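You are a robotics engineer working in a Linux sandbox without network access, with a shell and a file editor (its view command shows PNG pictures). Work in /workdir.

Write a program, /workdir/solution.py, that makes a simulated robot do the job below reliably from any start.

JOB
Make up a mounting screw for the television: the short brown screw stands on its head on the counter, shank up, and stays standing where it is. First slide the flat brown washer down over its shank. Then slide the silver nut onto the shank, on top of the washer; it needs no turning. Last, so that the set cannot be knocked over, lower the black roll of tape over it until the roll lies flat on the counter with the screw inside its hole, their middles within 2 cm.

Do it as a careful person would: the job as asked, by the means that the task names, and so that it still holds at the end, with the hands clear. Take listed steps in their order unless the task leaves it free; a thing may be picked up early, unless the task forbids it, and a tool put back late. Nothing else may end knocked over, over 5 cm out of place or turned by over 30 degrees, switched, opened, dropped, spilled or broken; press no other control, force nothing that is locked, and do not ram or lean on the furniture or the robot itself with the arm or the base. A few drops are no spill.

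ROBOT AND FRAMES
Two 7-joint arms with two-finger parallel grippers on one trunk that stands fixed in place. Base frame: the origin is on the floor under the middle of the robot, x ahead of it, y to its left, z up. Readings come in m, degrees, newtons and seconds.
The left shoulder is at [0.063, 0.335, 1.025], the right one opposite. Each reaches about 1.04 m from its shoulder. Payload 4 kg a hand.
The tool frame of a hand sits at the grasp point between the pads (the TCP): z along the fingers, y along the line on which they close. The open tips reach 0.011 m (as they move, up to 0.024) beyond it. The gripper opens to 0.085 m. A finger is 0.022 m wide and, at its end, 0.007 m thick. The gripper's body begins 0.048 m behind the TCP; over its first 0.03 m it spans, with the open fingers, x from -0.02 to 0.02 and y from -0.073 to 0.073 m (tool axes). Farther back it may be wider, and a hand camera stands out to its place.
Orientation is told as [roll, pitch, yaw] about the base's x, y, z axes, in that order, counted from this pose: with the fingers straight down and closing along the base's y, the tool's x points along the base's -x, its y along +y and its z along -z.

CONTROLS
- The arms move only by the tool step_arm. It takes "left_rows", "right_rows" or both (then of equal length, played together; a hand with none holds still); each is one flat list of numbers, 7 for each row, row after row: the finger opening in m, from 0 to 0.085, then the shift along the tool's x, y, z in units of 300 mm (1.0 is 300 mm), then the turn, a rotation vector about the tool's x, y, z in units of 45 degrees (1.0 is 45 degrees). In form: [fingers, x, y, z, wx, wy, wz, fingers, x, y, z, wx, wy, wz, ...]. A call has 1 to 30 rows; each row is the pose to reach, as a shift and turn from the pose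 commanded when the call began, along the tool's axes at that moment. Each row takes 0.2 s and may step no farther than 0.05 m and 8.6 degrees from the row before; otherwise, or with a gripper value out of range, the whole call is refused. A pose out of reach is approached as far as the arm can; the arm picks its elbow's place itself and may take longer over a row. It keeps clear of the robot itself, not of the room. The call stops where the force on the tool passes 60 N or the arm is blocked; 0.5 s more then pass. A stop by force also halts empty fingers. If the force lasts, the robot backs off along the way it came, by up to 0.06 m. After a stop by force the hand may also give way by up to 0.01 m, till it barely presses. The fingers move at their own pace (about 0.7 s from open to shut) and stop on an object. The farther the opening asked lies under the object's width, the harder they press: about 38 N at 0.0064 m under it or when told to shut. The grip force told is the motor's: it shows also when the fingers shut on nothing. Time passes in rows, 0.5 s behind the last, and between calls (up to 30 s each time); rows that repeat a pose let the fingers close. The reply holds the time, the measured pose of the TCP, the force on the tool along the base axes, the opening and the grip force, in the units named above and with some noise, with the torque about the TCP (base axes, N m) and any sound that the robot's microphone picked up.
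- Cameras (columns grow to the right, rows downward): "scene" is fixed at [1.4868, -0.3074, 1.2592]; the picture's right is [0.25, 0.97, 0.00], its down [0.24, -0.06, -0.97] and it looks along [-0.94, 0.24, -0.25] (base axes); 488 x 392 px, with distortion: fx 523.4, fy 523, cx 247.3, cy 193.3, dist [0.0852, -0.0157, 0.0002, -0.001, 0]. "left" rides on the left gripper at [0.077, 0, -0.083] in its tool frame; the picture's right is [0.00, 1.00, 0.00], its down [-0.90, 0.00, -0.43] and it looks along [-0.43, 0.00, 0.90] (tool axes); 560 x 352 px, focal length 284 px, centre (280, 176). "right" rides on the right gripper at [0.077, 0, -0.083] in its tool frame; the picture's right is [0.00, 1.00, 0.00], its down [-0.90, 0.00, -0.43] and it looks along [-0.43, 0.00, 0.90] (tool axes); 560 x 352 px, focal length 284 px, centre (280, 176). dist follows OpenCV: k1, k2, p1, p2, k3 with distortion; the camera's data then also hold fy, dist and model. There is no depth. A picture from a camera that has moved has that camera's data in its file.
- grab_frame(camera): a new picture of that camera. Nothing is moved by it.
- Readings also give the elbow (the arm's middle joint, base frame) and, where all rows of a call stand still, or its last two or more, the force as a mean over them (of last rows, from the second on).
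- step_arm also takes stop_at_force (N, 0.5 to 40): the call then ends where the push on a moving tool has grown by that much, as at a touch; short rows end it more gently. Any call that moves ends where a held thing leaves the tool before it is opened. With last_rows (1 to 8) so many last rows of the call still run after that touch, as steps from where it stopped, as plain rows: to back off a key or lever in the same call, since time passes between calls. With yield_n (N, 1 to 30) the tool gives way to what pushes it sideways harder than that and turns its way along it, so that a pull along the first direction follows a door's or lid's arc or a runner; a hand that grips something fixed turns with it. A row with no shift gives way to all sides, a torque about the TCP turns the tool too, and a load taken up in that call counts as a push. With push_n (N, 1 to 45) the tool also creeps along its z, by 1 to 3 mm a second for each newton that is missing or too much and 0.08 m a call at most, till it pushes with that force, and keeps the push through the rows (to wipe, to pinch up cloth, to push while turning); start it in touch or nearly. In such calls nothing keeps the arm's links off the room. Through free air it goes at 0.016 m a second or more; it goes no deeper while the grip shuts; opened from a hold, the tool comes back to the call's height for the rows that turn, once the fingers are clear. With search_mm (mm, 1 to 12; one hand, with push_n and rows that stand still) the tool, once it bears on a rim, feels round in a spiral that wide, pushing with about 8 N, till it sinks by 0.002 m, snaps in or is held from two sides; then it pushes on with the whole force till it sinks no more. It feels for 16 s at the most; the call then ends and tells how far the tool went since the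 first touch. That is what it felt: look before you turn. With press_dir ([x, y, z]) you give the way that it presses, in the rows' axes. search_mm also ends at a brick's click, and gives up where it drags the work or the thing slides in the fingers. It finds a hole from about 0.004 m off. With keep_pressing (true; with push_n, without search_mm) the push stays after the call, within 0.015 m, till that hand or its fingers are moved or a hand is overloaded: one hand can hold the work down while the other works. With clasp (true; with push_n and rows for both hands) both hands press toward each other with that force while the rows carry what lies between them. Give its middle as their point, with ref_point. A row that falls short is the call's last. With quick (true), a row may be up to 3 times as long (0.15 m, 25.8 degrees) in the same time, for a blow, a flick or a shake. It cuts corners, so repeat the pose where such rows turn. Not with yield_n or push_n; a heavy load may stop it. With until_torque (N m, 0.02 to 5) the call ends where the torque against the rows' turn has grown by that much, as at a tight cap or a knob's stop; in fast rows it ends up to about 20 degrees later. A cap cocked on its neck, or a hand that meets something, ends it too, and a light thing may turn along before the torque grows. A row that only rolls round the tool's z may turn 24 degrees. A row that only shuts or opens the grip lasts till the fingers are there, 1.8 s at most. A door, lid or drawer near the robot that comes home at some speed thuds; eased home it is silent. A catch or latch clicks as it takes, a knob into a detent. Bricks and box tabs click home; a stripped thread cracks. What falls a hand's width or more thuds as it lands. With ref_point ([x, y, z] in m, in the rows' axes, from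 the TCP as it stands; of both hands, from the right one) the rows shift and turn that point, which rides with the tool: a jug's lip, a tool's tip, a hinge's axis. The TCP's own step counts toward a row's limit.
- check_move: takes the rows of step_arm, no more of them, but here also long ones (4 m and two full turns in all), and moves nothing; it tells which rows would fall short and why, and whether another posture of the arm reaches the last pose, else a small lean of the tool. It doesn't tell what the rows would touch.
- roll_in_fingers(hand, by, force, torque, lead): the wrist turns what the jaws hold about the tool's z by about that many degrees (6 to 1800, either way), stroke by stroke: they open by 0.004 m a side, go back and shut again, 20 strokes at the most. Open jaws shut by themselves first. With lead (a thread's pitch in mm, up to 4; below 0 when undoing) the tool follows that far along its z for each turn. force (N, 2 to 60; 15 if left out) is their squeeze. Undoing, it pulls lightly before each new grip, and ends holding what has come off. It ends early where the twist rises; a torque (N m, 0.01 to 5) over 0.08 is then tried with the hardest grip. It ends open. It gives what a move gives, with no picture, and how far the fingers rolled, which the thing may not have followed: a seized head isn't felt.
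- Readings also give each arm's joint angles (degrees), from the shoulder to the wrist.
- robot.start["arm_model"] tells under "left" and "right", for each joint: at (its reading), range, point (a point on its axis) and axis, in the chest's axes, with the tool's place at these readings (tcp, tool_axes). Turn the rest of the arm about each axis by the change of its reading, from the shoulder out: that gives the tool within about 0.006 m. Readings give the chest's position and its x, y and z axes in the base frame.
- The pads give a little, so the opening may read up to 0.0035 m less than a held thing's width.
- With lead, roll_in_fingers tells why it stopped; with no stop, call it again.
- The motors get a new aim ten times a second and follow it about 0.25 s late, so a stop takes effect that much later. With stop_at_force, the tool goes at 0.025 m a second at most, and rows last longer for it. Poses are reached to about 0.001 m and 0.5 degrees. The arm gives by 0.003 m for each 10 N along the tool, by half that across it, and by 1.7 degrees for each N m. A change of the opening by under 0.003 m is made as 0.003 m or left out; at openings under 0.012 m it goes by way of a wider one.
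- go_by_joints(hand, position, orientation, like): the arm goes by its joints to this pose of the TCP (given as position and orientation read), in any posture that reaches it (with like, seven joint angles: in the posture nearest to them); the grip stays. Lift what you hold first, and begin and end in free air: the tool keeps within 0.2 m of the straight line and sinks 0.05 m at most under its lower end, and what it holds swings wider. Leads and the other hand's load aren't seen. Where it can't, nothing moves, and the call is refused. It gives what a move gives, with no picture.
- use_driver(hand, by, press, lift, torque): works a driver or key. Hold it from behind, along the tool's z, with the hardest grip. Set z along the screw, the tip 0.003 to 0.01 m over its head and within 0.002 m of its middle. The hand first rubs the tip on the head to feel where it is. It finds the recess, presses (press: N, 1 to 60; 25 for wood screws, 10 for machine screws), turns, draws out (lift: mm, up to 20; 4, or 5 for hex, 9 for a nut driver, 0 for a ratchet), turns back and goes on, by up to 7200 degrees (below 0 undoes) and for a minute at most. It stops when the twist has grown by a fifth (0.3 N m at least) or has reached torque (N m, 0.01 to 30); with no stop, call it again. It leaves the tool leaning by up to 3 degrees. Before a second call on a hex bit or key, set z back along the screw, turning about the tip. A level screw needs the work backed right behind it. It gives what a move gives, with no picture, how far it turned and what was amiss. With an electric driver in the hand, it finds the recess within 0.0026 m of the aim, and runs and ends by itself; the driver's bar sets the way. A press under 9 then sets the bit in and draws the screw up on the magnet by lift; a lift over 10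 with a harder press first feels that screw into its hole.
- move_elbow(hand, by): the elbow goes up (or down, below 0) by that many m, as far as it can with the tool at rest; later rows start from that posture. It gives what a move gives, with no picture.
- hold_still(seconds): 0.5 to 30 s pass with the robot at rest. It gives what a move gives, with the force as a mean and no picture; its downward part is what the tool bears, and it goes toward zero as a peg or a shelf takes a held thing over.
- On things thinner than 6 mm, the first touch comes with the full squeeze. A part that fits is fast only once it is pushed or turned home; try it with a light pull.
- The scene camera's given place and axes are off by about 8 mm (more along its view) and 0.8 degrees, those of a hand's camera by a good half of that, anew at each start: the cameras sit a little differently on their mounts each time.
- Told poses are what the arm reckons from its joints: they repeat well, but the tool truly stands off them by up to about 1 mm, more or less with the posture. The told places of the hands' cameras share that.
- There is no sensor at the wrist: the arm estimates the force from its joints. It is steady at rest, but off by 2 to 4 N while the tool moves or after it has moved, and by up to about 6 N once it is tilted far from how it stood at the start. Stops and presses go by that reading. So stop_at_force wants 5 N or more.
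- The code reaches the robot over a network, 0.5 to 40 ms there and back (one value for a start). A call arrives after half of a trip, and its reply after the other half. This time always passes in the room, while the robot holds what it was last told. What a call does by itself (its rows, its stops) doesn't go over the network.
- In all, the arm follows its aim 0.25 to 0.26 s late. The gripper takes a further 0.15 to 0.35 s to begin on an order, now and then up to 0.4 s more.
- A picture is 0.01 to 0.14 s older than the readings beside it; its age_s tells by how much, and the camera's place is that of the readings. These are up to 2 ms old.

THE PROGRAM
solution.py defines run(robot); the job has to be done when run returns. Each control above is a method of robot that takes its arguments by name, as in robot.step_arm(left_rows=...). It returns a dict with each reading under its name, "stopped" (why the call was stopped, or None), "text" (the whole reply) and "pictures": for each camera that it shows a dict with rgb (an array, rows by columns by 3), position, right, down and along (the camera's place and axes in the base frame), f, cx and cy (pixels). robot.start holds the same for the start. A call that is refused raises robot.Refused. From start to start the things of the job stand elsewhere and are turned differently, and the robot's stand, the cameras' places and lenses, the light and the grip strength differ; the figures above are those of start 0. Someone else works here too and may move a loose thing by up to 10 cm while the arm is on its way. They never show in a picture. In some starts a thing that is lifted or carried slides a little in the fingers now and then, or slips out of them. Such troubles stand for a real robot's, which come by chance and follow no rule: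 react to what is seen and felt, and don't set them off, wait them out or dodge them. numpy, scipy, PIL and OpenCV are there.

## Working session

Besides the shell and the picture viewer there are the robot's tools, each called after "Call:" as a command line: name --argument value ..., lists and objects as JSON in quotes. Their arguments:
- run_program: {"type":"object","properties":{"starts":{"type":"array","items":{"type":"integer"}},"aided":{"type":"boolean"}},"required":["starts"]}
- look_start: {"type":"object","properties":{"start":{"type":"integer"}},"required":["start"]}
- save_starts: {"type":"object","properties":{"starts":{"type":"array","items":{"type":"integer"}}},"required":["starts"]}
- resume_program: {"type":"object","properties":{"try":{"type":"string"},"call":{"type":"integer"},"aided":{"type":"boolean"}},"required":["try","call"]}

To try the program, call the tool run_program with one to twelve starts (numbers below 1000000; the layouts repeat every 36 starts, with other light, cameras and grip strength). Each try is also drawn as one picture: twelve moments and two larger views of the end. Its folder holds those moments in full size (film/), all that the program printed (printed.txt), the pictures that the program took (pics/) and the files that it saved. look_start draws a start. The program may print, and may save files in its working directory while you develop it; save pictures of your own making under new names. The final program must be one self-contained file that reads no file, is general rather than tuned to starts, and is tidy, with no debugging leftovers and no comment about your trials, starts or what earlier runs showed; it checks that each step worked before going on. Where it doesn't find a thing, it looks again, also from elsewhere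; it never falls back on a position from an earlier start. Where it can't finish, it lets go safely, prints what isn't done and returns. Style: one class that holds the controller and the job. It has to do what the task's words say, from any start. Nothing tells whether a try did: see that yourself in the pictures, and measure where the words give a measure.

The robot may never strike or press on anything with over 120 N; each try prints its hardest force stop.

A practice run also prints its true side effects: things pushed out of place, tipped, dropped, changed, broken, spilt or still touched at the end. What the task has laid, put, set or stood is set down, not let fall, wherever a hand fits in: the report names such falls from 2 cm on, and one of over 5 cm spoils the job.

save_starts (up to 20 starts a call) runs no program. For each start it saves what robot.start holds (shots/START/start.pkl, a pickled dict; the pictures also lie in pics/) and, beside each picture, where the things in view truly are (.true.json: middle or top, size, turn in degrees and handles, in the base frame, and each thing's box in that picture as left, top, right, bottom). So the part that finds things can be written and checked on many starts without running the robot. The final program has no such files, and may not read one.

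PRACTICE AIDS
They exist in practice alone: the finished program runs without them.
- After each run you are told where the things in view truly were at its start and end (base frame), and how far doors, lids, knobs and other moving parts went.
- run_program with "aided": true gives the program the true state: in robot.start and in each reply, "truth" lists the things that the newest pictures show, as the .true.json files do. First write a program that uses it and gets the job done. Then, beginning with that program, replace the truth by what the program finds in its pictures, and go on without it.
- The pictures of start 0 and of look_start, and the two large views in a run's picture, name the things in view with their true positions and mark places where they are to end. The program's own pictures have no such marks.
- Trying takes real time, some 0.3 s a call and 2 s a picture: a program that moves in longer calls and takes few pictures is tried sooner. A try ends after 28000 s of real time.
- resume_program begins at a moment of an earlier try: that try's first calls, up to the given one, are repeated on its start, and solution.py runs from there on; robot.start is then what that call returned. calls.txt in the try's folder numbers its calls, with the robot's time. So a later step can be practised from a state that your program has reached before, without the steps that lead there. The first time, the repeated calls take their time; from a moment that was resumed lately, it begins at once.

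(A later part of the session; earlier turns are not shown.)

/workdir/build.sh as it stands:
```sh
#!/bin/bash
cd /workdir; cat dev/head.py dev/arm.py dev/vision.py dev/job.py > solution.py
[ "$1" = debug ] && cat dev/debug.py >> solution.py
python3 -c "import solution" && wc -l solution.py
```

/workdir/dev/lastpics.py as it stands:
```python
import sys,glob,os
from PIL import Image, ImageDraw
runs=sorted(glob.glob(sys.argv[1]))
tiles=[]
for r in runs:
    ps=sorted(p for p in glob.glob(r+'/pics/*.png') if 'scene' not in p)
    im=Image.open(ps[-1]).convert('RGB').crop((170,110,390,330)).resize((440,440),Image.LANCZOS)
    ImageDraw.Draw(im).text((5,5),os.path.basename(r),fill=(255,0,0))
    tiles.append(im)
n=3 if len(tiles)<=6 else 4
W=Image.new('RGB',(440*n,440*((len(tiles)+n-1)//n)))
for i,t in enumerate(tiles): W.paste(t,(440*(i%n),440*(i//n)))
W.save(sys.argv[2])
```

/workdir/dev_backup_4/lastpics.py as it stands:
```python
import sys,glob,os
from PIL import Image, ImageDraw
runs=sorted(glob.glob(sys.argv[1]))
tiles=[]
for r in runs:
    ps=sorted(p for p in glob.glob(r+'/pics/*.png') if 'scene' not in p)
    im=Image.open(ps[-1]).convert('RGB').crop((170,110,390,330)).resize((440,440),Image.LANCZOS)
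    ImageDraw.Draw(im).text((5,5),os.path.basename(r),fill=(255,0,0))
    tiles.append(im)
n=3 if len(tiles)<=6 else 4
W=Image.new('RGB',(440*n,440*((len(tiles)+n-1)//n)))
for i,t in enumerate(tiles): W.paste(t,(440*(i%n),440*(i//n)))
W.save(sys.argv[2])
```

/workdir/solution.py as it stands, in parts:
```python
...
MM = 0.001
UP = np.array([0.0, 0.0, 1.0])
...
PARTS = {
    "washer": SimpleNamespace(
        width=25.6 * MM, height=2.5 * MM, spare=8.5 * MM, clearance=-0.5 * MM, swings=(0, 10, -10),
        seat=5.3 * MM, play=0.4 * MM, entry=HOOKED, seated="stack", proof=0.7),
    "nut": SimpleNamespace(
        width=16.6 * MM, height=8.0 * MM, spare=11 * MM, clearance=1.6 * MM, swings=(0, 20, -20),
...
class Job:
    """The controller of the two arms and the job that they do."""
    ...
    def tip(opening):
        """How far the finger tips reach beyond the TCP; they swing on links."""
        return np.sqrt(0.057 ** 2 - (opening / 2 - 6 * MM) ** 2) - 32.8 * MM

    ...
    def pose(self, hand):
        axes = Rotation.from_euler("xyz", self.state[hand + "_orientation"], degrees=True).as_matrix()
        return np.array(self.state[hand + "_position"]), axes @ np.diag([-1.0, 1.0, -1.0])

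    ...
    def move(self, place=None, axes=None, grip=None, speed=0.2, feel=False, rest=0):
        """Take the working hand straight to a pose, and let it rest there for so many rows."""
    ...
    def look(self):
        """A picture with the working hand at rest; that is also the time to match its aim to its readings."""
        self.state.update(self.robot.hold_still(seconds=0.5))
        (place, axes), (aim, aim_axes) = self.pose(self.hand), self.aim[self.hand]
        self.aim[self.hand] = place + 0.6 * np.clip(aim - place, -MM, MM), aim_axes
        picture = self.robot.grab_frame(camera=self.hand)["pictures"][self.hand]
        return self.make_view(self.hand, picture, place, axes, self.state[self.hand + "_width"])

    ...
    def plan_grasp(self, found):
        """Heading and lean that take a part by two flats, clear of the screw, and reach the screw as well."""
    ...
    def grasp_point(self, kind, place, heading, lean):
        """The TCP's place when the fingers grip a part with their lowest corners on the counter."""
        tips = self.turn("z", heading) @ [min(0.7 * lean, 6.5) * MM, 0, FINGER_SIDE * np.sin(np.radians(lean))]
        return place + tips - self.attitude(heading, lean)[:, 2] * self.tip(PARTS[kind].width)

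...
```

Call:
run_program --starts '[1039,1040,1041,1043,1044,1045,1046,1047,1048,1049,1050,1051]'

```text
start 1039: the program ran to its end; ended at 226 s after 169 calls; force stops 0; side effects: none; picture: runs/048_start1039/film.png
truly, at the start (base frame, m): tube washer middle [0.603, 0.162, 0.901], turned -177.0 degrees; tube screw middle [0.529, 0.255, 0.911], turned -90.0 degrees; nut middle [0.639, -0.241, 0.904], turned 114.0 degrees; insulating tape middle [0.727, -0.271, 0.909], turned -84.0 degrees; counter front strip top [0.51, 0.075, 0.9], turned -90.0 degrees
truly, at the end (base frame, m): tube washer middle [0.53, 0.255, 0.908], turned -143.0 degrees; tube screw middle [0.53, 0.254, 0.911], turned -90.0 degrees; nut middle [0.53, 0.254, 0.913], turned 171.0 degrees; insulating tape middle [0.53, 0.254, 0.909], turned -28.0 degrees; counter front strip top [0.51, 0.075, 0.9], turned -90.0 degrees; enamel mug middle [0.47, -0.555, 0.94], turned 180.0 degrees; lid middle [0.59, -0.555, 1.11], turned -90.0 degrees; kettle lid middle [0.478, -0.705, 1.037], turned 180.0 degrees; water bottle middle [0.59, -0.555, 1.006], turned -90.0 degrees; stove kettle middle [0.495, -0.705, 1.012], turned 180.0 degrees
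tape: it slipped out of the fingers
Done: washer and nut are on the screw, and the tape lies round it.

start 1040: the program ran to its end; ended at 210 s after 165 calls; force stops 0; side effects: none; picture: runs/048_start1040/film.png
truly, at the start (base frame, m): tube washer middle [0.405, 0.306, 0.901], turned -116.0 degrees; tube screw middle [0.495, 0.133, 0.911], turned -90.0 degrees; nut middle [0.43, -0.197, 0.904], turned -50.0 degrees; insulating tape middle [0.856, -0.134, 0.909], turned 174.0 degrees; counter front strip top [0.51, 0.025, 0.9], turned -90.0 degrees
truly, at the end (base frame, m): tube washer middle [0.496, 0.132, 0.908], turned -131.0 degrees; tube screw middle [0.496, 0.133, 0.911], turned -90.0 degrees; nut middle [0.496, 0.132, 0.913], turned -25.0 degrees; insulating tape middle [0.495, 0.133, 0.909], turned -152.0 degrees; counter front strip top [0.51, 0.025, 0.9], turned -90.0 degrees; water bottle middle [0.59, -0.605, 1.006], turned -90.0 degrees
washer: it is no longer where it was
Done: washer and nut are on the screw, and the tape lies round it.

start 1041: the program ran to its end; ended at 168 s after 124 calls; force stops 0; side effects: none; picture: runs/048_start1041/film.png
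truly, at the start (base frame, m): tube washer middle [0.384, -0.056, 0.901], turned -30.0 degrees; tube screw middle [0.617, -0.233, 0.911], turned -90.0 degrees; nut middle [0.382, -0.347, 0.904], turned -39.0 degrees; insulating tape middle [0.81, -0.201, 0.909], turned 73.0 degrees; counter front strip top [0.51, -0.025, 0.9], turned -90.0 degrees; lid middle [0.59, -0.655, 1.11], turned -90.0 degrees; enamel mug middle [0.47, -0.655, 0.94], turned 180.0 degrees; water bottle middle [0.59, -0.655, 1.006], turned -90.0 degrees
truly, at the end (base frame, m): nut middle [0.618, -0.233, 0.913], turned -50.0 degrees; insulating tape middle [0.618, -0.233, 0.909], turned 74.0 degrees; counter front strip top [0.51, -0.025, 0.9], turned -90.0 degrees; enamel mug middle [0.47, -0.655, 0.94], turned 180.0 degrees; lid middle [0.59, -0.655, 1.11], turned -90.0 degrees; water bottle middle [0.59, -0.655, 1.006], turned -90.0 degrees
Done: washer and nut are on the screw, and the tape lies round it.

start 1043: the program ran to its end; ended at 154 s after 116 calls; force stops 0; side effects: none; picture: runs/048_start1043/film.png
truly, at the start (base frame, m): tube washer middle [0.487, -0.019, 0.901], turned -58.0 degrees; tube screw middle [0.498, -0.093, 0.911], turned -90.0 degrees; nut middle [0.566, 0.058, 0.904], turned 100.0 degrees; insulating tape middle [0.634, -0.212, 0.909], turned 154.0 degrees; counter front strip top [0.46, 0.075, 0.9], turned -90.0 degrees; cross-head screwdriver middle [0.826, 0.33, 0.913], turned 16.0 degrees
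truly, at the end (base frame, m): tube washer middle [0.499, -0.093, 0.908], turned -76.0 degrees; tube screw middle [0.499, -0.093, 0.911], turned -90.0 degrees; nut middle [0.5, -0.093, 0.913], turned 89.0 degrees; insulating tape middle [0.499, -0.093, 0.909], turned 171.0 degrees; counter front strip top [0.46, 0.075, 0.9], turned -90.0 degrees; enamel mug middle [0.42, -0.555, 0.94], turned 180.0 degrees; water bottle middle [0.54, -0.555, 1.006], turned -90.0 degrees
Done: washer and nut are on the screw, and the tape lies round it.

start 1044: the program ran to its end; ended at 204 s after 151 calls; force stops 0; side effects: none; picture: runs/048_start1044/film.png
truly, at the start (base frame, m): tube washer middle [0.606, 0.117, 0.901], turned 55.0 degrees; tube screw middle [0.501, 0.189, 0.911], turned -90.0 degrees; nut middle [0.489, 0.061, 0.904], turned 131.0 degrees; insulating tape middle [0.743, -0.255, 0.909], turned -43.0 degrees; counter front strip top [0.56, 0.075, 0.9], turned -90.0 degrees; enamel mug middle [0.52, -0.555, 0.94], turned -180.0 degrees; lid middle [0.64, -0.555, 1.11], turned -90.0 degrees; water bottle middle [0.64, -0.555, 1.006], turned -90.0 degrees
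truly, at the end (base frame, m): tube washer middle [0.5, 0.19, 0.908], turned 57.0 degrees; tube screw middle [0.501, 0.19, 0.911], turned -92.0 degrees; nut middle [0.501, 0.19, 0.913], turned 162.0 degrees; insulating tape middle [0.5, 0.189, 0.909], turned 1.0 degrees; counter front strip top [0.56, 0.075, 0.9], turned -90.0 degrees; enamel mug middle [0.52, -0.555, 0.94], turned -180.0 degrees; lid middle [0.64, -0.555, 1.11], turned -90.0 degrees; kettle lid middle [0.528, -0.705, 1.037], turned 180.0 degrees; water bottle middle [0.64, -0.555, 1.006], turned -90.0 degrees; stove kettle middle [0.545, -0.705, 1.012], turned 180.0 degrees
Done: washer and nut are on the screw, and the tape lies round it.

start 1045: the program ran to its end; ended at 289 s after 190 calls; force stops 0; side effects: none; picture: runs/048_start1045/film.png
truly, at the start (base frame, m): tube washer middle [0.457, -0.006, 0.901], turned 59.0 degrees; tube screw middle [0.451, 0.166, 0.911], turned -90.0 degrees; nut middle [0.596, 0.047, 0.904], turned 19.0 degrees; insulating tape middle [0.651, -0.06, 0.909], turned 27.0 degrees; counter front strip top [0.51, 0.025, 0.9], turned -90.0 degrees
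truly, at the end (base frame, m): tube washer middle [0.452, 0.166, 0.908], turned 87.0 degrees; tube screw middle [0.452, 0.166, 0.911], turned -89.0 degrees; nut middle [0.452, 0.167, 0.913], turned 37.0 degrees; insulating tape middle [0.453, 0.166, 0.909], turned 67.0 degrees; counter front strip top [0.51, 0.025, 0.9], turned -90.0 degrees; enamel mug middle [0.47, -0.605, 0.94], turned 180.0 degrees; lid middle [0.59, -0.605, 1.11], turned -90.0 degrees; water bottle middle [0.59, -0.605, 1.006], turned -90.0 degrees; kettle lid middle [0.478, -0.755, 1.037], turned 180.0 degrees
tape: it slipped out of the fingers
Done: washer and nut are on the screw, and the tape lies round it.

start 1046: the program ran to its end; ended at 203 s after 157 calls; force stops 0; side effects: none; picture: runs/048_start1046/film.png
truly, at the start (base frame, m): tube washer middle [0.411, 0.263, 0.901], turned 173.0 degrees; tube screw middle [0.481, 0.197, 0.911], turned -90.0 degrees; nut middle [0.444, -0.028, 0.904], turned -171.0 degrees; insulating tape middle [0.807, -0.236, 0.909], turned -132.0 degrees; counter front strip top [0.51, 0.025, 0.9], turned -90.0 degrees
truly, at the end (base frame, m): tube washer middle [0.482, 0.197, 0.908], turned 177.0 degrees; tube screw middle [0.482, 0.197, 0.911], turned -91.0 degrees; nut middle [0.483, 0.198, 0.913], turned -138.0 degrees; insulating tape middle [0.48, 0.198, 0.909], turned -87.0 degrees; counter front strip top [0.51, 0.025, 0.9], turned -90.0 degrees; enamel mug middle [0.47, -0.605, 0.94], turned -180.0 degrees; lid middle [0.59, -0.605, 1.11], turned -90.0 degrees; water bottle middle [0.59, -0.605, 1.006], turned -90.0 degrees; kettle lid middle [0.478, -0.755, 1.037], turned 180.0 degrees
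Done: washer and nut are on the screw, and the tape lies round it.

start 1047: the program ran to its end; ended at 178 s after 127 calls; force stops 0; side effects: none; picture: runs/048_start1047/film.png
truly, at the start (base frame, m): tube washer middle [0.475, 0.081, 0.901], turned -25.0 degrees; tube screw middle [0.523, -0.134, 0.911], turned -90.0 degrees; nut middle [0.584, -0.184, 0.904], turned -19.0 degrees; insulating tape middle [0.744, -0.365, 0.909], turned -94.0 degrees; counter front strip top [0.51, -0.025, 0.9], turned -90.0 degrees; lid middle [0.59, -0.655, 1.11], turned -90.0 degrees; enamel mug middle [0.47, -0.655, 0.94], turned -180.0 degrees; water bottle middle [0.59, -0.655, 1.006], turned -90.0 degrees
truly, at the end (base frame, m): nut middle [0.524, -0.134, 0.913], turned -38.0 degrees; insulating tape middle [0.523, -0.135, 0.909], turned -68.0 degrees; counter front strip top [0.51, -0.025, 0.9], turned -90.0 degrees; enamel mug middle [0.47, -0.655, 0.94], turned -180.0 degrees; lid middle [0.59, -0.655, 1.11], turned -90.0 degrees; water bottle middle [0.59, -0.655, 1.006], turned -90.0 degrees
Done: washer and nut are on the screw, and the tape lies round it.

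start 1048: the program ran to its end; ended at 219 s after 167 calls; force stops 0; side effects: none; picture: runs/048_start1048/film.png
truly, at the start (base frame, m): tube washer middle [0.433, -0.05, 0.901], turned -10.0 degrees; tube screw middle [0.439, 0.056, 0.911], turned -90.0 degrees; nut middle [0.521, 0.092, 0.904], turned -73.0 degrees; insulating tape middle [0.723, -0.358, 0.909], turned 116.0 degrees; counter front strip top [0.51, 0.025, 0.9], turned -90.0 degrees
truly, at the end (base frame, m): tube washer middle [0.44, 0.055, 0.908], turned 9.0 degrees; tube screw middle [0.44, 0.055, 0.911], turned -91.0 degrees; nut middle [0.441, 0.055, 0.913], turned -96.0 degrees; insulating tape middle [0.441, 0.055, 0.909], turned 159.0 degrees; counter front strip top [0.51, 0.025, 0.9], turned -90.0 degrees; enamel mug middle [0.47, -0.605, 0.94], turned 180.0 degrees; lid middle [0.59, -0.605, 1.11], turned -90.0 degrees; water bottle middle [0.59, -0.605, 1.006], turned -90.0 degrees
tape: it slipped out of the fingers
Done: washer and nut are on the screw, and the tape lies round it.

start 1049: the program ran to its end; ended at 307 s after 227 calls; force stops 0; side effects: none; picture: runs/048_start1049/film.png
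truly, at the start (base frame, m): tube washer middle [0.525, 0.129, 0.901], turned 63.0 degrees; tube screw middle [0.415, -0.045, 0.911], turned -90.0 degrees; nut middle [0.42, -0.305, 0.904], turned -41.0 degrees; insulating tape middle [0.672, -0.377, 0.909], turned -7.0 degrees; counter front strip top [0.46, -0.025, 0.9], turned -90.0 degrees; cross-head screwdriver middle [0.826, 0.23, 0.913], turned 16.0 degrees; black rag middle [0.854, 0.053, 0.91], its own corners [[0.698, 0.068, 0.903], [0.847, -0.095, 0.903], [1.013, 0.06, 0.901], [0.853, 0.104, 0.908]], 60% lying open; flat screwdriver middle [0.777, 0.337, 0.912], turned 32.0 degrees; lid middle [0.54, -0.655, 1.11], turned -90.0 degrees; enamel mug middle [0.42, -0.655, 0.94], turned 180.0 degrees; water bottle middle [0.54, -0.655, 1.006], turned -90.0 degrees
truly, at the end (base frame, m): tube washer middle [0.415, -0.047, 0.908], turned 28.0 degrees; tube screw middle [0.415, -0.046, 0.911], turned -90.0 degrees; insulating tape middle [0.415, -0.046, 0.909], turned 24.0 degrees; counter front strip top [0.46, -0.025, 0.9], turned -90.0 degrees; lid middle [0.54, -0.655, 1.11], turned -90.0 degrees; enamel mug middle [0.42, -0.655, 0.94], turned 180.0 degrees; water bottle middle [0.54, -0.655, 1.006], turned -90.0 degrees; kettle lid middle [0.428, -0.805, 1.037], turned 180.0 degrees
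nut: it slipped out of the fingers
tape: it slipped out of the fingers
tape: it slipped out of the fingers
Done: washer and nut are on the screw, and the tape lies round it.

start 1050: the program ran to its end; ended at 218 s after 159 calls; force stops 0; side effects: none; picture: runs/048_start1050/film.png
truly, at the start (base frame, m): tube washer middle [0.596, 0.294, 0.901], turned -129.0 degrees; tube screw middle [0.421, 0.176, 0.911], turned -90.0 degrees; nut middle [0.398, -0.343, 0.904], turned 74.0 degrees; insulating tape middle [0.872, -0.122, 0.909], turned -163.0 degrees; counter front strip top [0.51, 0.025, 0.9], turned -90.0 degrees
truly, at the end (base frame, m): tube washer middle [0.422, 0.176, 0.908], turned -158.0 degrees; tube screw middle [0.422, 0.176, 0.911], turned -90.0 degrees; nut middle [0.421, 0.176, 0.913], turned 115.0 degrees; insulating tape middle [0.421, 0.175, 0.909], turned -123.0 degrees; counter front strip top [0.51, 0.025, 0.9], turned -90.0 degrees; enamel mug middle [0.47, -0.605, 0.94], turned -180.0 degrees; lid middle [0.59, -0.605, 1.11], turned -90.0 degrees; water bottle middle [0.59, -0.605, 1.006], turned -90.0 degrees
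Done: washer and nut are on the screw, and the tape lies round it.

start 1051: the program ran to its end; ended at 174 s after 133 calls; force stops 0; side effects: none; picture: runs/048_start1051/film.png
truly, at the start (base frame, m): tube washer middle [0.409, -0.074, 0.901], turned -69.0 degrees; tube screw middle [0.505, -0.042, 0.911], turned -90.0 degrees; nut middle [0.598, -0.124, 0.904], turned 146.0 degrees; insulating tape middle [0.823, -0.313, 0.909], turned 34.0 degrees; counter front strip top [0.51, -0.025, 0.9], turned -90.0 degrees
truly, at the end (base frame, m): tube washer middle [0.506, -0.041, 0.908], turned -74.0 degrees; tube screw middle [0.506, -0.041, 0.911], turned -90.0 degrees; nut middle [0.507, -0.04, 0.913], turned 153.0 degrees; insulating tape middle [0.506, -0.04, 0.909], turned 66.0 degrees; counter front strip top [0.51, -0.025, 0.9], turned -90.0 degrees; enamel mug middle [0.47, -0.655, 0.94], turned 180.0 degrees; water bottle middle [0.59, -0.655, 1.006], turned -90.0 degrees
Done: washer and nut are on the screw, and the tape lies round it.
```

```bash
cd /workdir && cp solution.py solution_candidate4.py && python3 dev/lastpics.py 'runs/048_*' /tmp/last048.png; cmp solution.py runs/048_start1051/solution.py && echo same
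```

```text
same
```

View /tmp/last048.png

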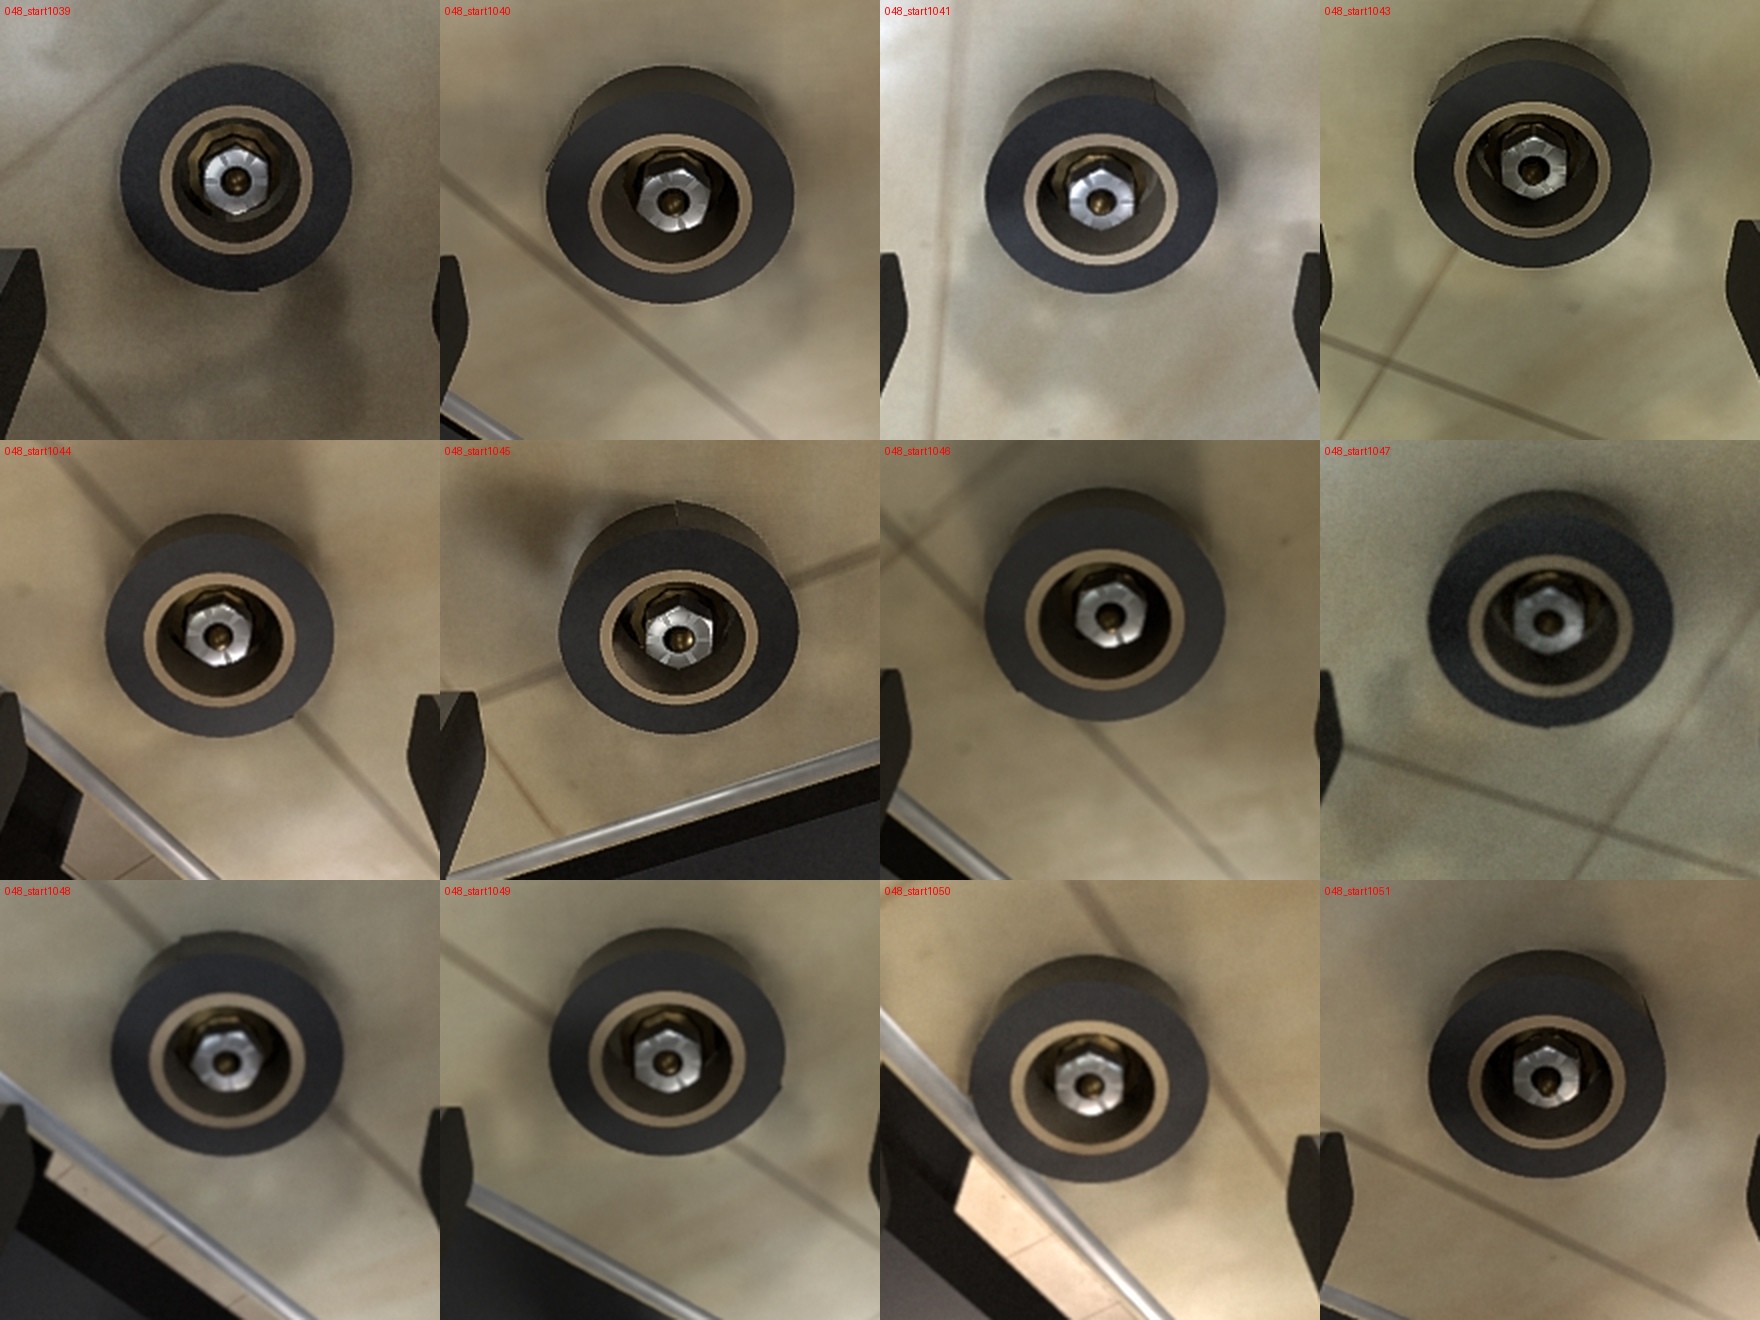

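View /workdir/runs/048_start1049/film.png

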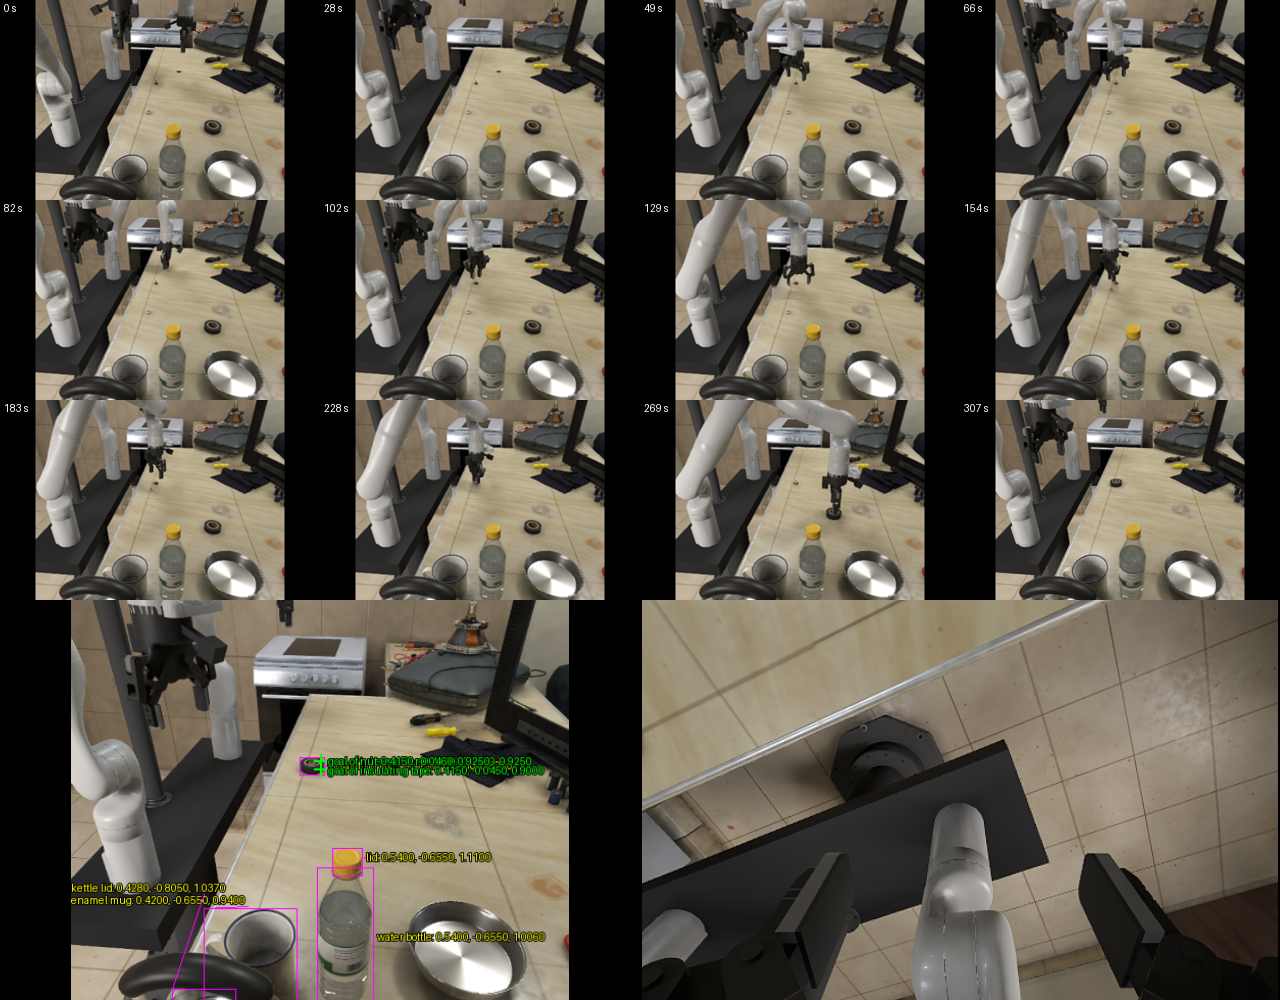

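Call:
run_program --starts '[1052,1053,1054,1055,1056,1057,1058,1059,1060,1062,1063,1064]'

```text
start 1052: the program ran to its end; ended at 211 s after 155 calls; force stops 0; side effects: none; picture: runs/049_start1052/film.png
truly, at the start (base frame, m): tube washer middle [0.563, 0.309, 0.901], turned 15.0 degrees; tube screw middle [0.531, -0.06, 0.911], turned -90.0 degrees; nut middle [0.367, -0.145, 0.904], turned -5.0 degrees; insulating tape middle [0.713, -0.236, 0.909], turned 118.0 degrees; counter front strip top [0.46, 0.075, 0.9], turned -90.0 degrees; enamel mug middle [0.42, -0.555, 0.94], turned -180.0 degrees; water bottle middle [0.54, -0.555, 1.006], turned -90.0 degrees; cross-head screwdriver middle [0.826, 0.33, 0.913], turned 16.0 degrees; steel parts dish middle [0.7, -0.5, 0.921], turned -90.0 degrees
truly, at the end (base frame, m): tube washer middle [0.531, -0.06, 0.908], turned -27.0 degrees; tube screw middle [0.531, -0.06, 0.911], turned -91.0 degrees; nut middle [0.531, -0.061, 0.913], turned 20.0 degrees; insulating tape middle [0.53, -0.06, 0.909], turned 140.0 degrees; counter front strip top [0.46, 0.075, 0.9], turned -90.0 degrees
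Done: washer and nut are on the screw, and the tape lies round it.

start 1053: the program ran to its end; ended at 208 s after 160 calls; force stops 0; side effects: none; picture: runs/049_start1053/film.png
truly, at the start (base frame, m): tube washer middle [0.45, 0.367, 0.901], turned -155.0 degrees; tube screw middle [0.505, 0.119, 0.911], turned -90.0 degrees; nut middle [0.431, -0.017, 0.904], turned -151.0 degrees; insulating tape middle [0.843, -0.217, 0.909], turned -2.0 degrees; counter front strip top [0.51, 0.075, 0.9], turned -90.0 degrees; lid middle [0.59, -0.555, 1.11], turned -90.0 degrees
truly, at the end (base frame, m): tube washer middle [0.505, 0.118, 0.908], turned -176.0 degrees; tube screw middle [0.505, 0.118, 0.911], turned -90.0 degrees; nut middle [0.505, 0.118, 0.913], turned -146.0 degrees; insulating tape middle [0.504, 0.118, 0.909], turned 35.0 degrees; counter front strip top [0.51, 0.075, 0.9], turned -90.0 degrees; enamel mug middle [0.47, -0.555, 0.94], turned 180.0 degrees; lid middle [0.59, -0.555, 1.11], turned -90.0 degrees; kettle lid middle [0.478, -0.705, 1.037], turned 180.0 degrees; water bottle middle [0.59, -0.555, 1.006], turned -90.0 degrees; stove kettle middle [0.495, -0.705, 1.012], turned 180.0 degrees
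Done: washer and nut are on the screw, and the tape lies round it.

start 1054: the program ran to its end; ended at 196 s after 149 calls; force stops 0; side effects: none; picture: runs/049_start1054/film.png
truly, at the start (base frame, m): tube washer middle [0.459, 0.238, 0.901], turned 168.0 degrees; tube screw middle [0.432, 0.156, 0.911], turned -90.0 degrees; nut middle [0.436, -0.147, 0.904], turned 93.0 degrees; insulating tape middle [0.726, -0.098, 0.909], turned 10.0 degrees; counter front strip top [0.46, 0.025, 0.9], turned -90.0 degrees
truly, at the end (base frame, m): tube washer middle [0.432, 0.156, 0.908], turned 140.0 degrees; tube screw middle [0.432, 0.156, 0.911], turned -90.0 degrees; nut middle [0.432, 0.156, 0.913], turned 94.0 degrees; insulating tape middle [0.432, 0.156, 0.909], turned 43.0 degrees; counter front strip top [0.46, 0.025, 0.9], turned -90.0 degrees
washer: it is no longer where it was
Done: washer and nut are on the screw, and the tape lies round it.

start 1055: the program ran to its end; ended at 206 s after 146 calls; force stops 0; side effects: none; picture: runs/049_start1055/film.png
truly, at the start (base frame, m): tube washer middle [0.525, 0.219, 0.901], turned -110.0 degrees; tube screw middle [0.453, -0.04, 0.911], turned -90.0 degrees; nut middle [0.477, -0.28, 0.904], turned -44.0 degrees; insulating tape middle [0.752, -0.176, 0.909], turned -125.0 degrees; counter front strip top [0.51, -0.025, 0.9], turned -90.0 degrees
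truly, at the end (base frame, m): tube washer middle [0.454, -0.042, 0.908], turned -150.0 degrees; tube screw middle [0.454, -0.042, 0.911], turned -90.0 degrees; insulating tape middle [0.454, -0.041, 0.909], turned -101.0 degrees; counter front strip top [0.51, -0.025, 0.9], turned -90.0 degrees; enamel mug middle [0.47, -0.655, 0.94], turned -180.0 degrees; lid middle [0.59, -0.655, 1.11], turned -90.0 degrees; water bottle middle [0.59, -0.655, 1.006], turned -90.0 degrees
Done: washer and nut are on the screw, and the tape lies round it.

start 1056: the program ran to its end; ended at 336 s after 253 calls; force stops 0; side effects: none; picture: runs/049_start1056/film.png
truly, at the start (base frame, m): tube washer middle [0.671, 0.264, 0.901], turned -10.0 degrees; tube screw middle [0.652, 0.144, 0.911], turned -90.0 degrees; nut middle [0.479, -0.198, 0.904], turned -115.0 degrees; insulating tape middle [0.694, -0.111, 0.909], turned -173.0 degrees; counter front strip top [0.56, -0.025, 0.9], turned -90.0 degrees; oven knob middle [0.297, 0.91, 0.86], turned to 0.0 degrees (shut 0.0, open 170.0); fourth burner knob middle [0.345, 0.91, 0.86], turned to 0.0 degrees (shut 0.0, open 170.0); third burner knob middle [0.392, 0.91, 0.86], turned to 0.0 degrees (shut 0.0, open 170.0)
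truly, at the end (base frame, m): tube washer middle [0.654, 0.142, 0.908], turned -34.0 degrees; tube screw middle [0.654, 0.142, 0.911], turned -89.0 degrees; nut middle [0.653, 0.143, 0.913], turned -78.0 degrees; insulating tape middle [0.655, 0.142, 0.909], turned -154.0 degrees; counter front strip top [0.56, -0.025, 0.9], turned -90.0 degrees
truly, parts that move: oven knob turns from 0 (shut) to 170 (open) degrees: 0 at the start, 0 to 0 on the way, 0 at the end; fourth burner knob turns from 0 (shut) to 170 (open) degrees: 0 at the start, 0 to 0 on the way, 0 at the end; third burner knob turns from 0 (shut) to 170 (open) degrees: 0 at the start, 0 to 0 on the way, 0 at the end
washer: it slipped out of the fingers
nut: it slipped out of the fingers
nut: it slipped out of the fingers
Done: washer and nut are on the screw, and the tape lies round it.

start 1057: the program ran to its end; ended at 246 s after 182 calls; force stops 0; side effects: none; picture: runs/049_start1057/film.png
truly, at the start (base frame, m): tube washer middle [0.588, 0.073, 0.901], turned -72.0 degrees; tube screw middle [0.524, 0.238, 0.911], turned -90.0 degrees; nut middle [0.468, -0.357, 0.904], turned -79.0 degrees; insulating tape middle [0.723, -0.12, 0.909], turned -149.0 degrees; counter front strip top [0.51, 0.025, 0.9], turned -90.0 degrees
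truly, at the end (base frame, m): tube washer middle [0.525, 0.237, 0.908], turned -57.0 degrees; tube screw middle [0.525, 0.238, 0.911], turned -90.0 degrees; nut middle [0.524, 0.237, 0.913], turned -9.0 degrees; insulating tape middle [0.525, 0.237, 0.909], turned -139.0 degrees; counter front strip top [0.51, 0.025, 0.9], turned -90.0 degrees; enamel mug middle [0.47, -0.605, 0.94], turned 180.0 degrees; water bottle middle [0.59, -0.605, 1.006], turned -90.0 degrees
washer: it slipped out of the fingers
tape: it slipped out of the fingers
Done: washer and nut are on the screw, and the tape lies round it.

start 1058: the program ran to its end; ended at 221 s after 162 calls; force stops 0; side effects: none; picture: runs/049_start1058/film.png
truly, at the start (base frame, m): tube washer middle [0.523, 0.126, 0.901], turned 178.0 degrees; tube screw middle [0.552, 0.014, 0.911], turned -90.0 degrees; nut middle [0.586, -0.16, 0.904], turned -63.0 degrees; insulating tape middle [0.856, -0.177, 0.909], turned 23.0 degrees; counter front strip top [0.56, -0.025, 0.9], turned -90.0 degrees
truly, at the end (base frame, m): tube washer middle [0.552, 0.014, 0.908], turned 159.0 degrees; tube screw middle [0.552, 0.014, 0.911], turned -90.0 degrees; nut middle [0.552, 0.015, 0.913], turned -85.0 degrees; insulating tape middle [0.552, 0.014, 0.909], turned 50.0 degrees; counter front strip top [0.56, -0.025, 0.9], turned -90.0 degrees; enamel mug middle [0.52, -0.655, 0.94], turned -180.0 degrees; lid middle [0.64, -0.655, 1.11], turned -90.0 degrees
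Done: washer and nut are on the screw, and the tape lies round it.

start 1059: the program ran to its end; ended at 167 s after 119 calls; force stops 0; side effects: none; picture: runs/049_start1059/film.png
truly, at the start (base frame, m): tube washer middle [0.607, 0.196, 0.901], turned -104.0 degrees; tube screw middle [0.535, 0.264, 0.911], turned -90.0 degrees; nut middle [0.529, -0.128, 0.904], turned -42.0 degrees; insulating tape middle [0.643, -0.105, 0.909], turned -157.0 degrees; counter front strip top [0.51, 0.075, 0.9], turned -90.0 degrees
truly, at the end (base frame, m): tube washer middle [0.535, 0.263, 0.908], turned -87.0 degrees; tube screw middle [0.535, 0.263, 0.911], turned -90.0 degrees; nut middle [0.536, 0.263, 0.913], turned -9.0 degrees; insulating tape middle [0.536, 0.263, 0.909], turned -129.0 degrees; counter front strip top [0.51, 0.075, 0.9], turned -90.0 degrees; lid middle [0.59, -0.555, 1.11], turned -90.0 degrees
Done: washer and nut are on the screw, and the tape lies round it.

start 1060: the program ran to its end; ended at 169 s after 136 calls; force stops 0; side effects: none; picture: runs/049_start1060/film.png
truly, at the start (base frame, m): tube washer middle [0.532, -0.092, 0.901], turned -64.0 degrees; tube screw middle [0.448, -0.218, 0.911], turned -90.0 degrees; nut middle [0.386, -0.222, 0.904], turned 6.0 degrees; insulating tape middle [0.844, -0.104, 0.909], turned 0.0 degrees; counter front strip top [0.51, 0.025, 0.9], turned -90.0 degrees; enamel mug middle [0.47, -0.605, 0.94], turned 180.0 degrees; water bottle middle [0.59, -0.605, 1.006], turned -90.0 degrees
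truly, at the end (base frame, m): tube washer middle [0.449, -0.218, 0.908], turned -86.0 degrees; tube screw middle [0.449, -0.218, 0.911], turned -91.0 degrees; nut middle [0.449, -0.218, 0.913], turned 17.0 degrees; insulating tape middle [0.449, -0.218, 0.909], turned 2.0 degrees; counter front strip top [0.51, 0.025, 0.9], turned -90.0 degrees; enamel mug middle [0.47, -0.605, 0.94], turned 180.0 degrees; water bottle middle [0.59, -0.605, 1.006], turned -90.0 degrees
Done: washer and nut are on the screw, and the tape lies round it.

start 1062: the program ran to its end; ended at 242 s after 191 calls; force stops 0; side effects: none; picture: runs/049_start1062/film.png
truly, at the start (base frame, m): tube washer middle [0.633, 0.027, 0.901], turned -155.0 degrees; tube screw middle [0.569, -0.259, 0.911], turned -90.0 degrees; nut middle [0.605, -0.361, 0.904], turned -4.0 degrees; insulating tape middle [0.817, -0.308, 0.909], turned -79.0 degrees; counter front strip top [0.51, -0.025, 0.9], turned -90.0 degrees
truly, at the end (base frame, m): tube washer middle [0.584, 0.058, 0.901], turned -147.0 degrees; tube screw middle [0.569, -0.259, 0.911], turned -90.0 degrees; nut middle [0.605, -0.361, 0.904], turned -4.0 degrees; insulating tape middle [0.817, -0.308, 0.909], turned -79.0 degrees; counter front strip top [0.51, -0.025, 0.9], turned -90.0 degrees
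washer: it is no longer where it was
washer: the fingers did not come down on the counter
washer: the fingers did not come down on the counter
washer: the fingers did not come down on the counter
washer: the fingers did not come down on the counter
washer: the fingers did not come down on the counter
washer: the fingers did not come down on the counter
washer: the fingers did not come down on the counter
washer: the fingers did not come down on the counter
washer: the fingers did not come down on the counter
washer: the fingers did not come down on the counter
washer: the fingers did not come down on the counter
Not done: washer, nut, tape not in place; no way was found to bring the washer onto the screw

start 1063: the program ran to its end; ended at 285 s after 221 calls; force stops 0; side effects: none; picture: runs/049_start1063/film.png
truly, at the start (base frame, m): tube washer middle [0.443, 0.282, 0.901], turned -90.0 degrees; tube screw middle [0.537, -0.036, 0.911], turned -90.0 degrees; nut middle [0.511, -0.077, 0.904], turned -108.0 degrees; insulating tape middle [0.66, -0.228, 0.909], turned -3.0 degrees; counter front strip top [0.51, 0.075, 0.9], turned -90.0 degrees; water bottle middle [0.59, -0.555, 1.006], turned -90.0 degrees
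truly, at the end (base frame, m): tube washer middle [0.537, -0.037, 0.908], turned -143.0 degrees; tube screw middle [0.537, -0.036, 0.911], turned -88.0 degrees; nut middle [0.537, -0.036, 0.913], turned -99.0 degrees; insulating tape middle [0.537, -0.036, 0.909], turned 17.0 degrees; counter front strip top [0.51, 0.075, 0.9], turned -90.0 degrees
washer: it slipped out of the fingers
washer: it slipped out of the fingers
tape: it has shifted in the fingers
Done: washer and nut are on the screw, and the tape lies round it.

start 1064: the program ran to its end; ended at 234 s after 169 calls; force stops 0; side effects: none; picture: runs/049_start1064/film.png
truly, at the start (base frame, m): tube washer middle [0.424, 0.304, 0.901], turned -180.0 degrees; tube screw middle [0.49, 0.222, 0.911], turned -90.0 degrees; nut middle [0.428, -0.343, 0.904], turned -158.0 degrees; insulating tape middle [0.853, -0.298, 0.909], turned 86.0 degrees; counter front strip top [0.51, 0.025, 0.9], turned -90.0 degrees; cross-head screwdriver middle [0.876, 0.28, 0.913], turned 16.0 degrees
truly, at the end (base frame, m): tube washer middle [0.492, 0.22, 0.908], turned 180.0 degrees; tube screw middle [0.492, 0.221, 0.911], turned -89.0 degrees; nut middle [0.492, 0.222, 0.913], turned -128.0 degrees; insulating tape middle [0.492, 0.221, 0.909], turned 135.0 degrees; counter front strip top [0.51, 0.025, 0.9], turned -90.0 degrees; enamel mug middle [0.47, -0.605, 0.94], turned 180.0 degrees; lid middle [0.59, -0.605, 1.11], turned -90.0 degrees; water bottle middle [0.59, -0.605, 1.006], turned -90.0 degrees; kettle lid middle [0.478, -0.755, 1.037], turned 180.0 degrees
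Done: washer and nut are on the screw, and the tape lies round it.
```

```bash
cd /workdir && sed -n 1,100p runs/049_start1062/calls.txt | awk '{printf "%s %s %s; ",$1,$2,substr($4,1,4)}'; echo; ls runs/049_start1062/pics | grep png | tr '\n' ' '; cat dev/exp10.py
```

```text
1 3.3 step; 2 6.6 step; 3 16.0 go_b; 4 17.1 step; 5 18.6 step; 6 26.9 go_b; 7 29.6 step; 8 30.7 hold; 9 30.7 grab; 10 33.7 step; 11 34.8 hold; 12 34.8 grab; 13 37.8 step; 14 38.8 hold; 15 38.8 grab; 16 42.0 step; 17 43.0 hold; 18 43.0 grab; 19 44.1 step; 20 45.1 hold; 21 45.1 grab; 22 47.6 step; 23 48.6 hold; 24 48.7 grab; 25 49.9 step; 26 50.9 hold; 27 51.0 grab; 28 53.4 step; 29 54.4 hold; 30 54.5 grab; 31 55.6 step; 32 56.7 hold; 33 56.7 grab; 34 59.1 step; 35 60.2 hold; 36 60.2 grab; 37 61.3 step; 38 63.5 step; 39 64.5 hold; 40 64.5 grab; 41 66.2 step; 42 67.2 hold; 43 67.2 grab; 44 68.8 step; 45 69.5 step; 46 74.0 step; 47 78.1 step; 48 79.2 hold; 49 79.2 grab; 50 83.8 step; 51 88.3 step; 52 89.3 hold; 53 89.3 grab; 54 91.2 step; 55 92.3 hold; 56 92.3 grab; 57 93.9 step; 58 95.4 step; 59 97.0 step; 60 97.9 step; 61 99.3 step; 62 100.3 hold; 63 100.3 grab; 64 102.2 step; 65 103.2 hold; 66 103.2 grab; 67 104.9 step; 68 105.9 hold; 69 106.0 grab; 70 107.5 step; 71 109.1 step; 72 110.6 step; 73 111.6 step; 74 113.4 step; 75 114.5 hold; 76 114.5 grab; 77 116.3 step; 78 117.3 hold; 79 117.3 grab; 80 119.0 step; 81 120.0 hold; 82 120.1 grab; 83 121.6 step; 84 123.3 step; 85 124.8 step; 86 125.7 step; 87 127.1 step; 88 128.1 hold; 89 128.2 grab; 90 130.3 step; 91 131.3 hold; 92 131.3 grab; 93 133.0 step; 94 134.0 hold; 95 134.1 grab; 96 135.6 step; 97 137.1 step; 98 138.7 step; 99 139.6 step; 100 140.9 step; 
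000_left.png 000_right.png 000_scene.png 012_right.png 016_right.png 020_right.png 023_right.png 027_right.png 030_right.png 034_right.png 037_right.png 041_right.png 044_right.png 049_right.png 053_right.png 061_left.png 066_right.png 069_right.png 078_right.png 081_right.png 085_right.png 093_right.png 097_right.png 100_right.png 108_right.png 111_right.png 115_right.png 123_right.png 126_right.png 129_right.png 137_right.png 141_right.png 144_right.png 152_right.png 155_right.png 159_right.png 166_right.png 170_right.png 173_right.png 181_right.png 184_right.png 187_right.png 195_right.png 198_right.png 201_right.png 209_right.png 212_right.png 215_right.png 
# practice only: go on from a moment at which a part has fallen
def _work(self):
    c=CASE; self.hand=c['hand']; self.base=c['base']; self.calibrated.add(self.hand)
    self.mount[self.hand]=np.r_[np.array(c['mount'][:3])*MM,np.radians(c['mount'][3:])]
    self.places[self.base]=np.r_[c['screw'],COUNTER]; self.places[c['kind']]=np.r_[c['screw'],COUNTER]+[-.005,0,0]
    self.fit_part(c['kind']); print('seated')
Job.work=_work
```

View /workdir/runs/049_start1062/film.png

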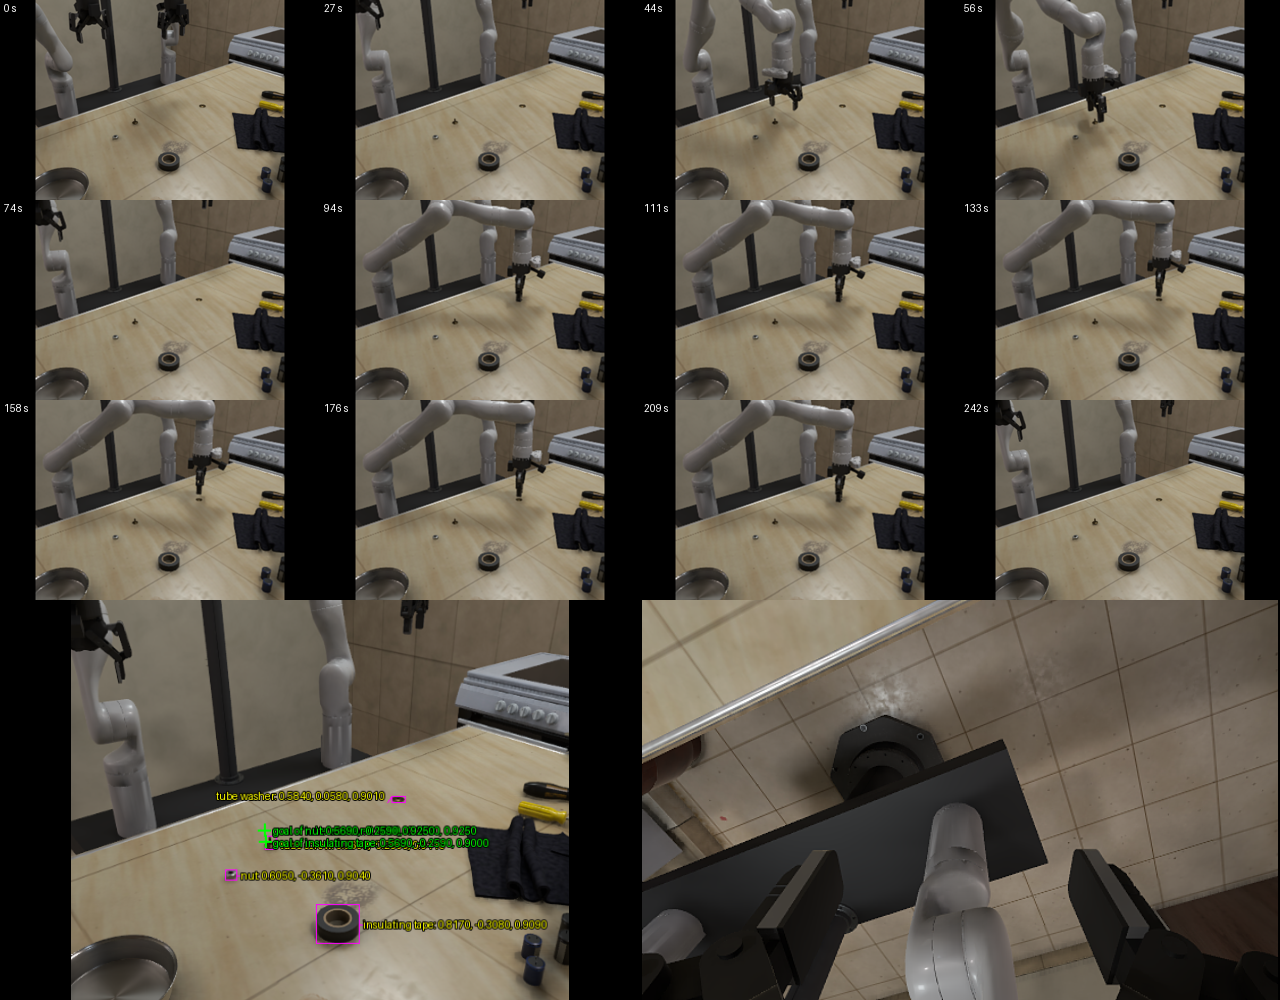

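```bash
cd /workdir && ./build.sh && cat >> solution.py <<'E'
def run(robot):
    np.set_printoptions(suppress=True,precision=2,linewidth=200)
    j=Job(robot); j.hand='right'; j.places['screw']=np.array([.569,-.259,.9]); w=np.array([.584,.058,.9])
    part=PARTS['washer']; j.grip['right']=part.width+part.spare
    heading,lean=j.plan_grasp(SimpleNamespace(kind='washer',place=w)); print(heading,lean,j.pose('right')[0],j.state['right_orientation'],j.state['right_joint angles'])
    point=j.grasp_point('washer',w,heading,lean); growth=(j.tip(part.width)-j.tip(part.width+part.spare))*np.cos(np.radians(lean))
    def show(t): print(t,(j.pose('right')[0]+growth*UP-point)*1e3,j.state['right_orientation'],j.state['right_wrist_force'],j.state['right_width'],j.state['right_joint angles'],(j.state['stopped'] or '')[:200])
    for k in range(2):
        show('start')
        j.move(point+(6*MM-growth)*UP,speed=.025,feel=True); show('down1')
        j.move(point-(growth+8*MM)*UP,speed=.01,feel=True); show('down2')
        j.look(); show('look')
        j.move(point-(growth+8*MM)*UP,speed=.01,feel=True); show('down3')
        j.move(point+28*MM*UP,rest=2); j.look()
E
```

```text
955 solution.py
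```

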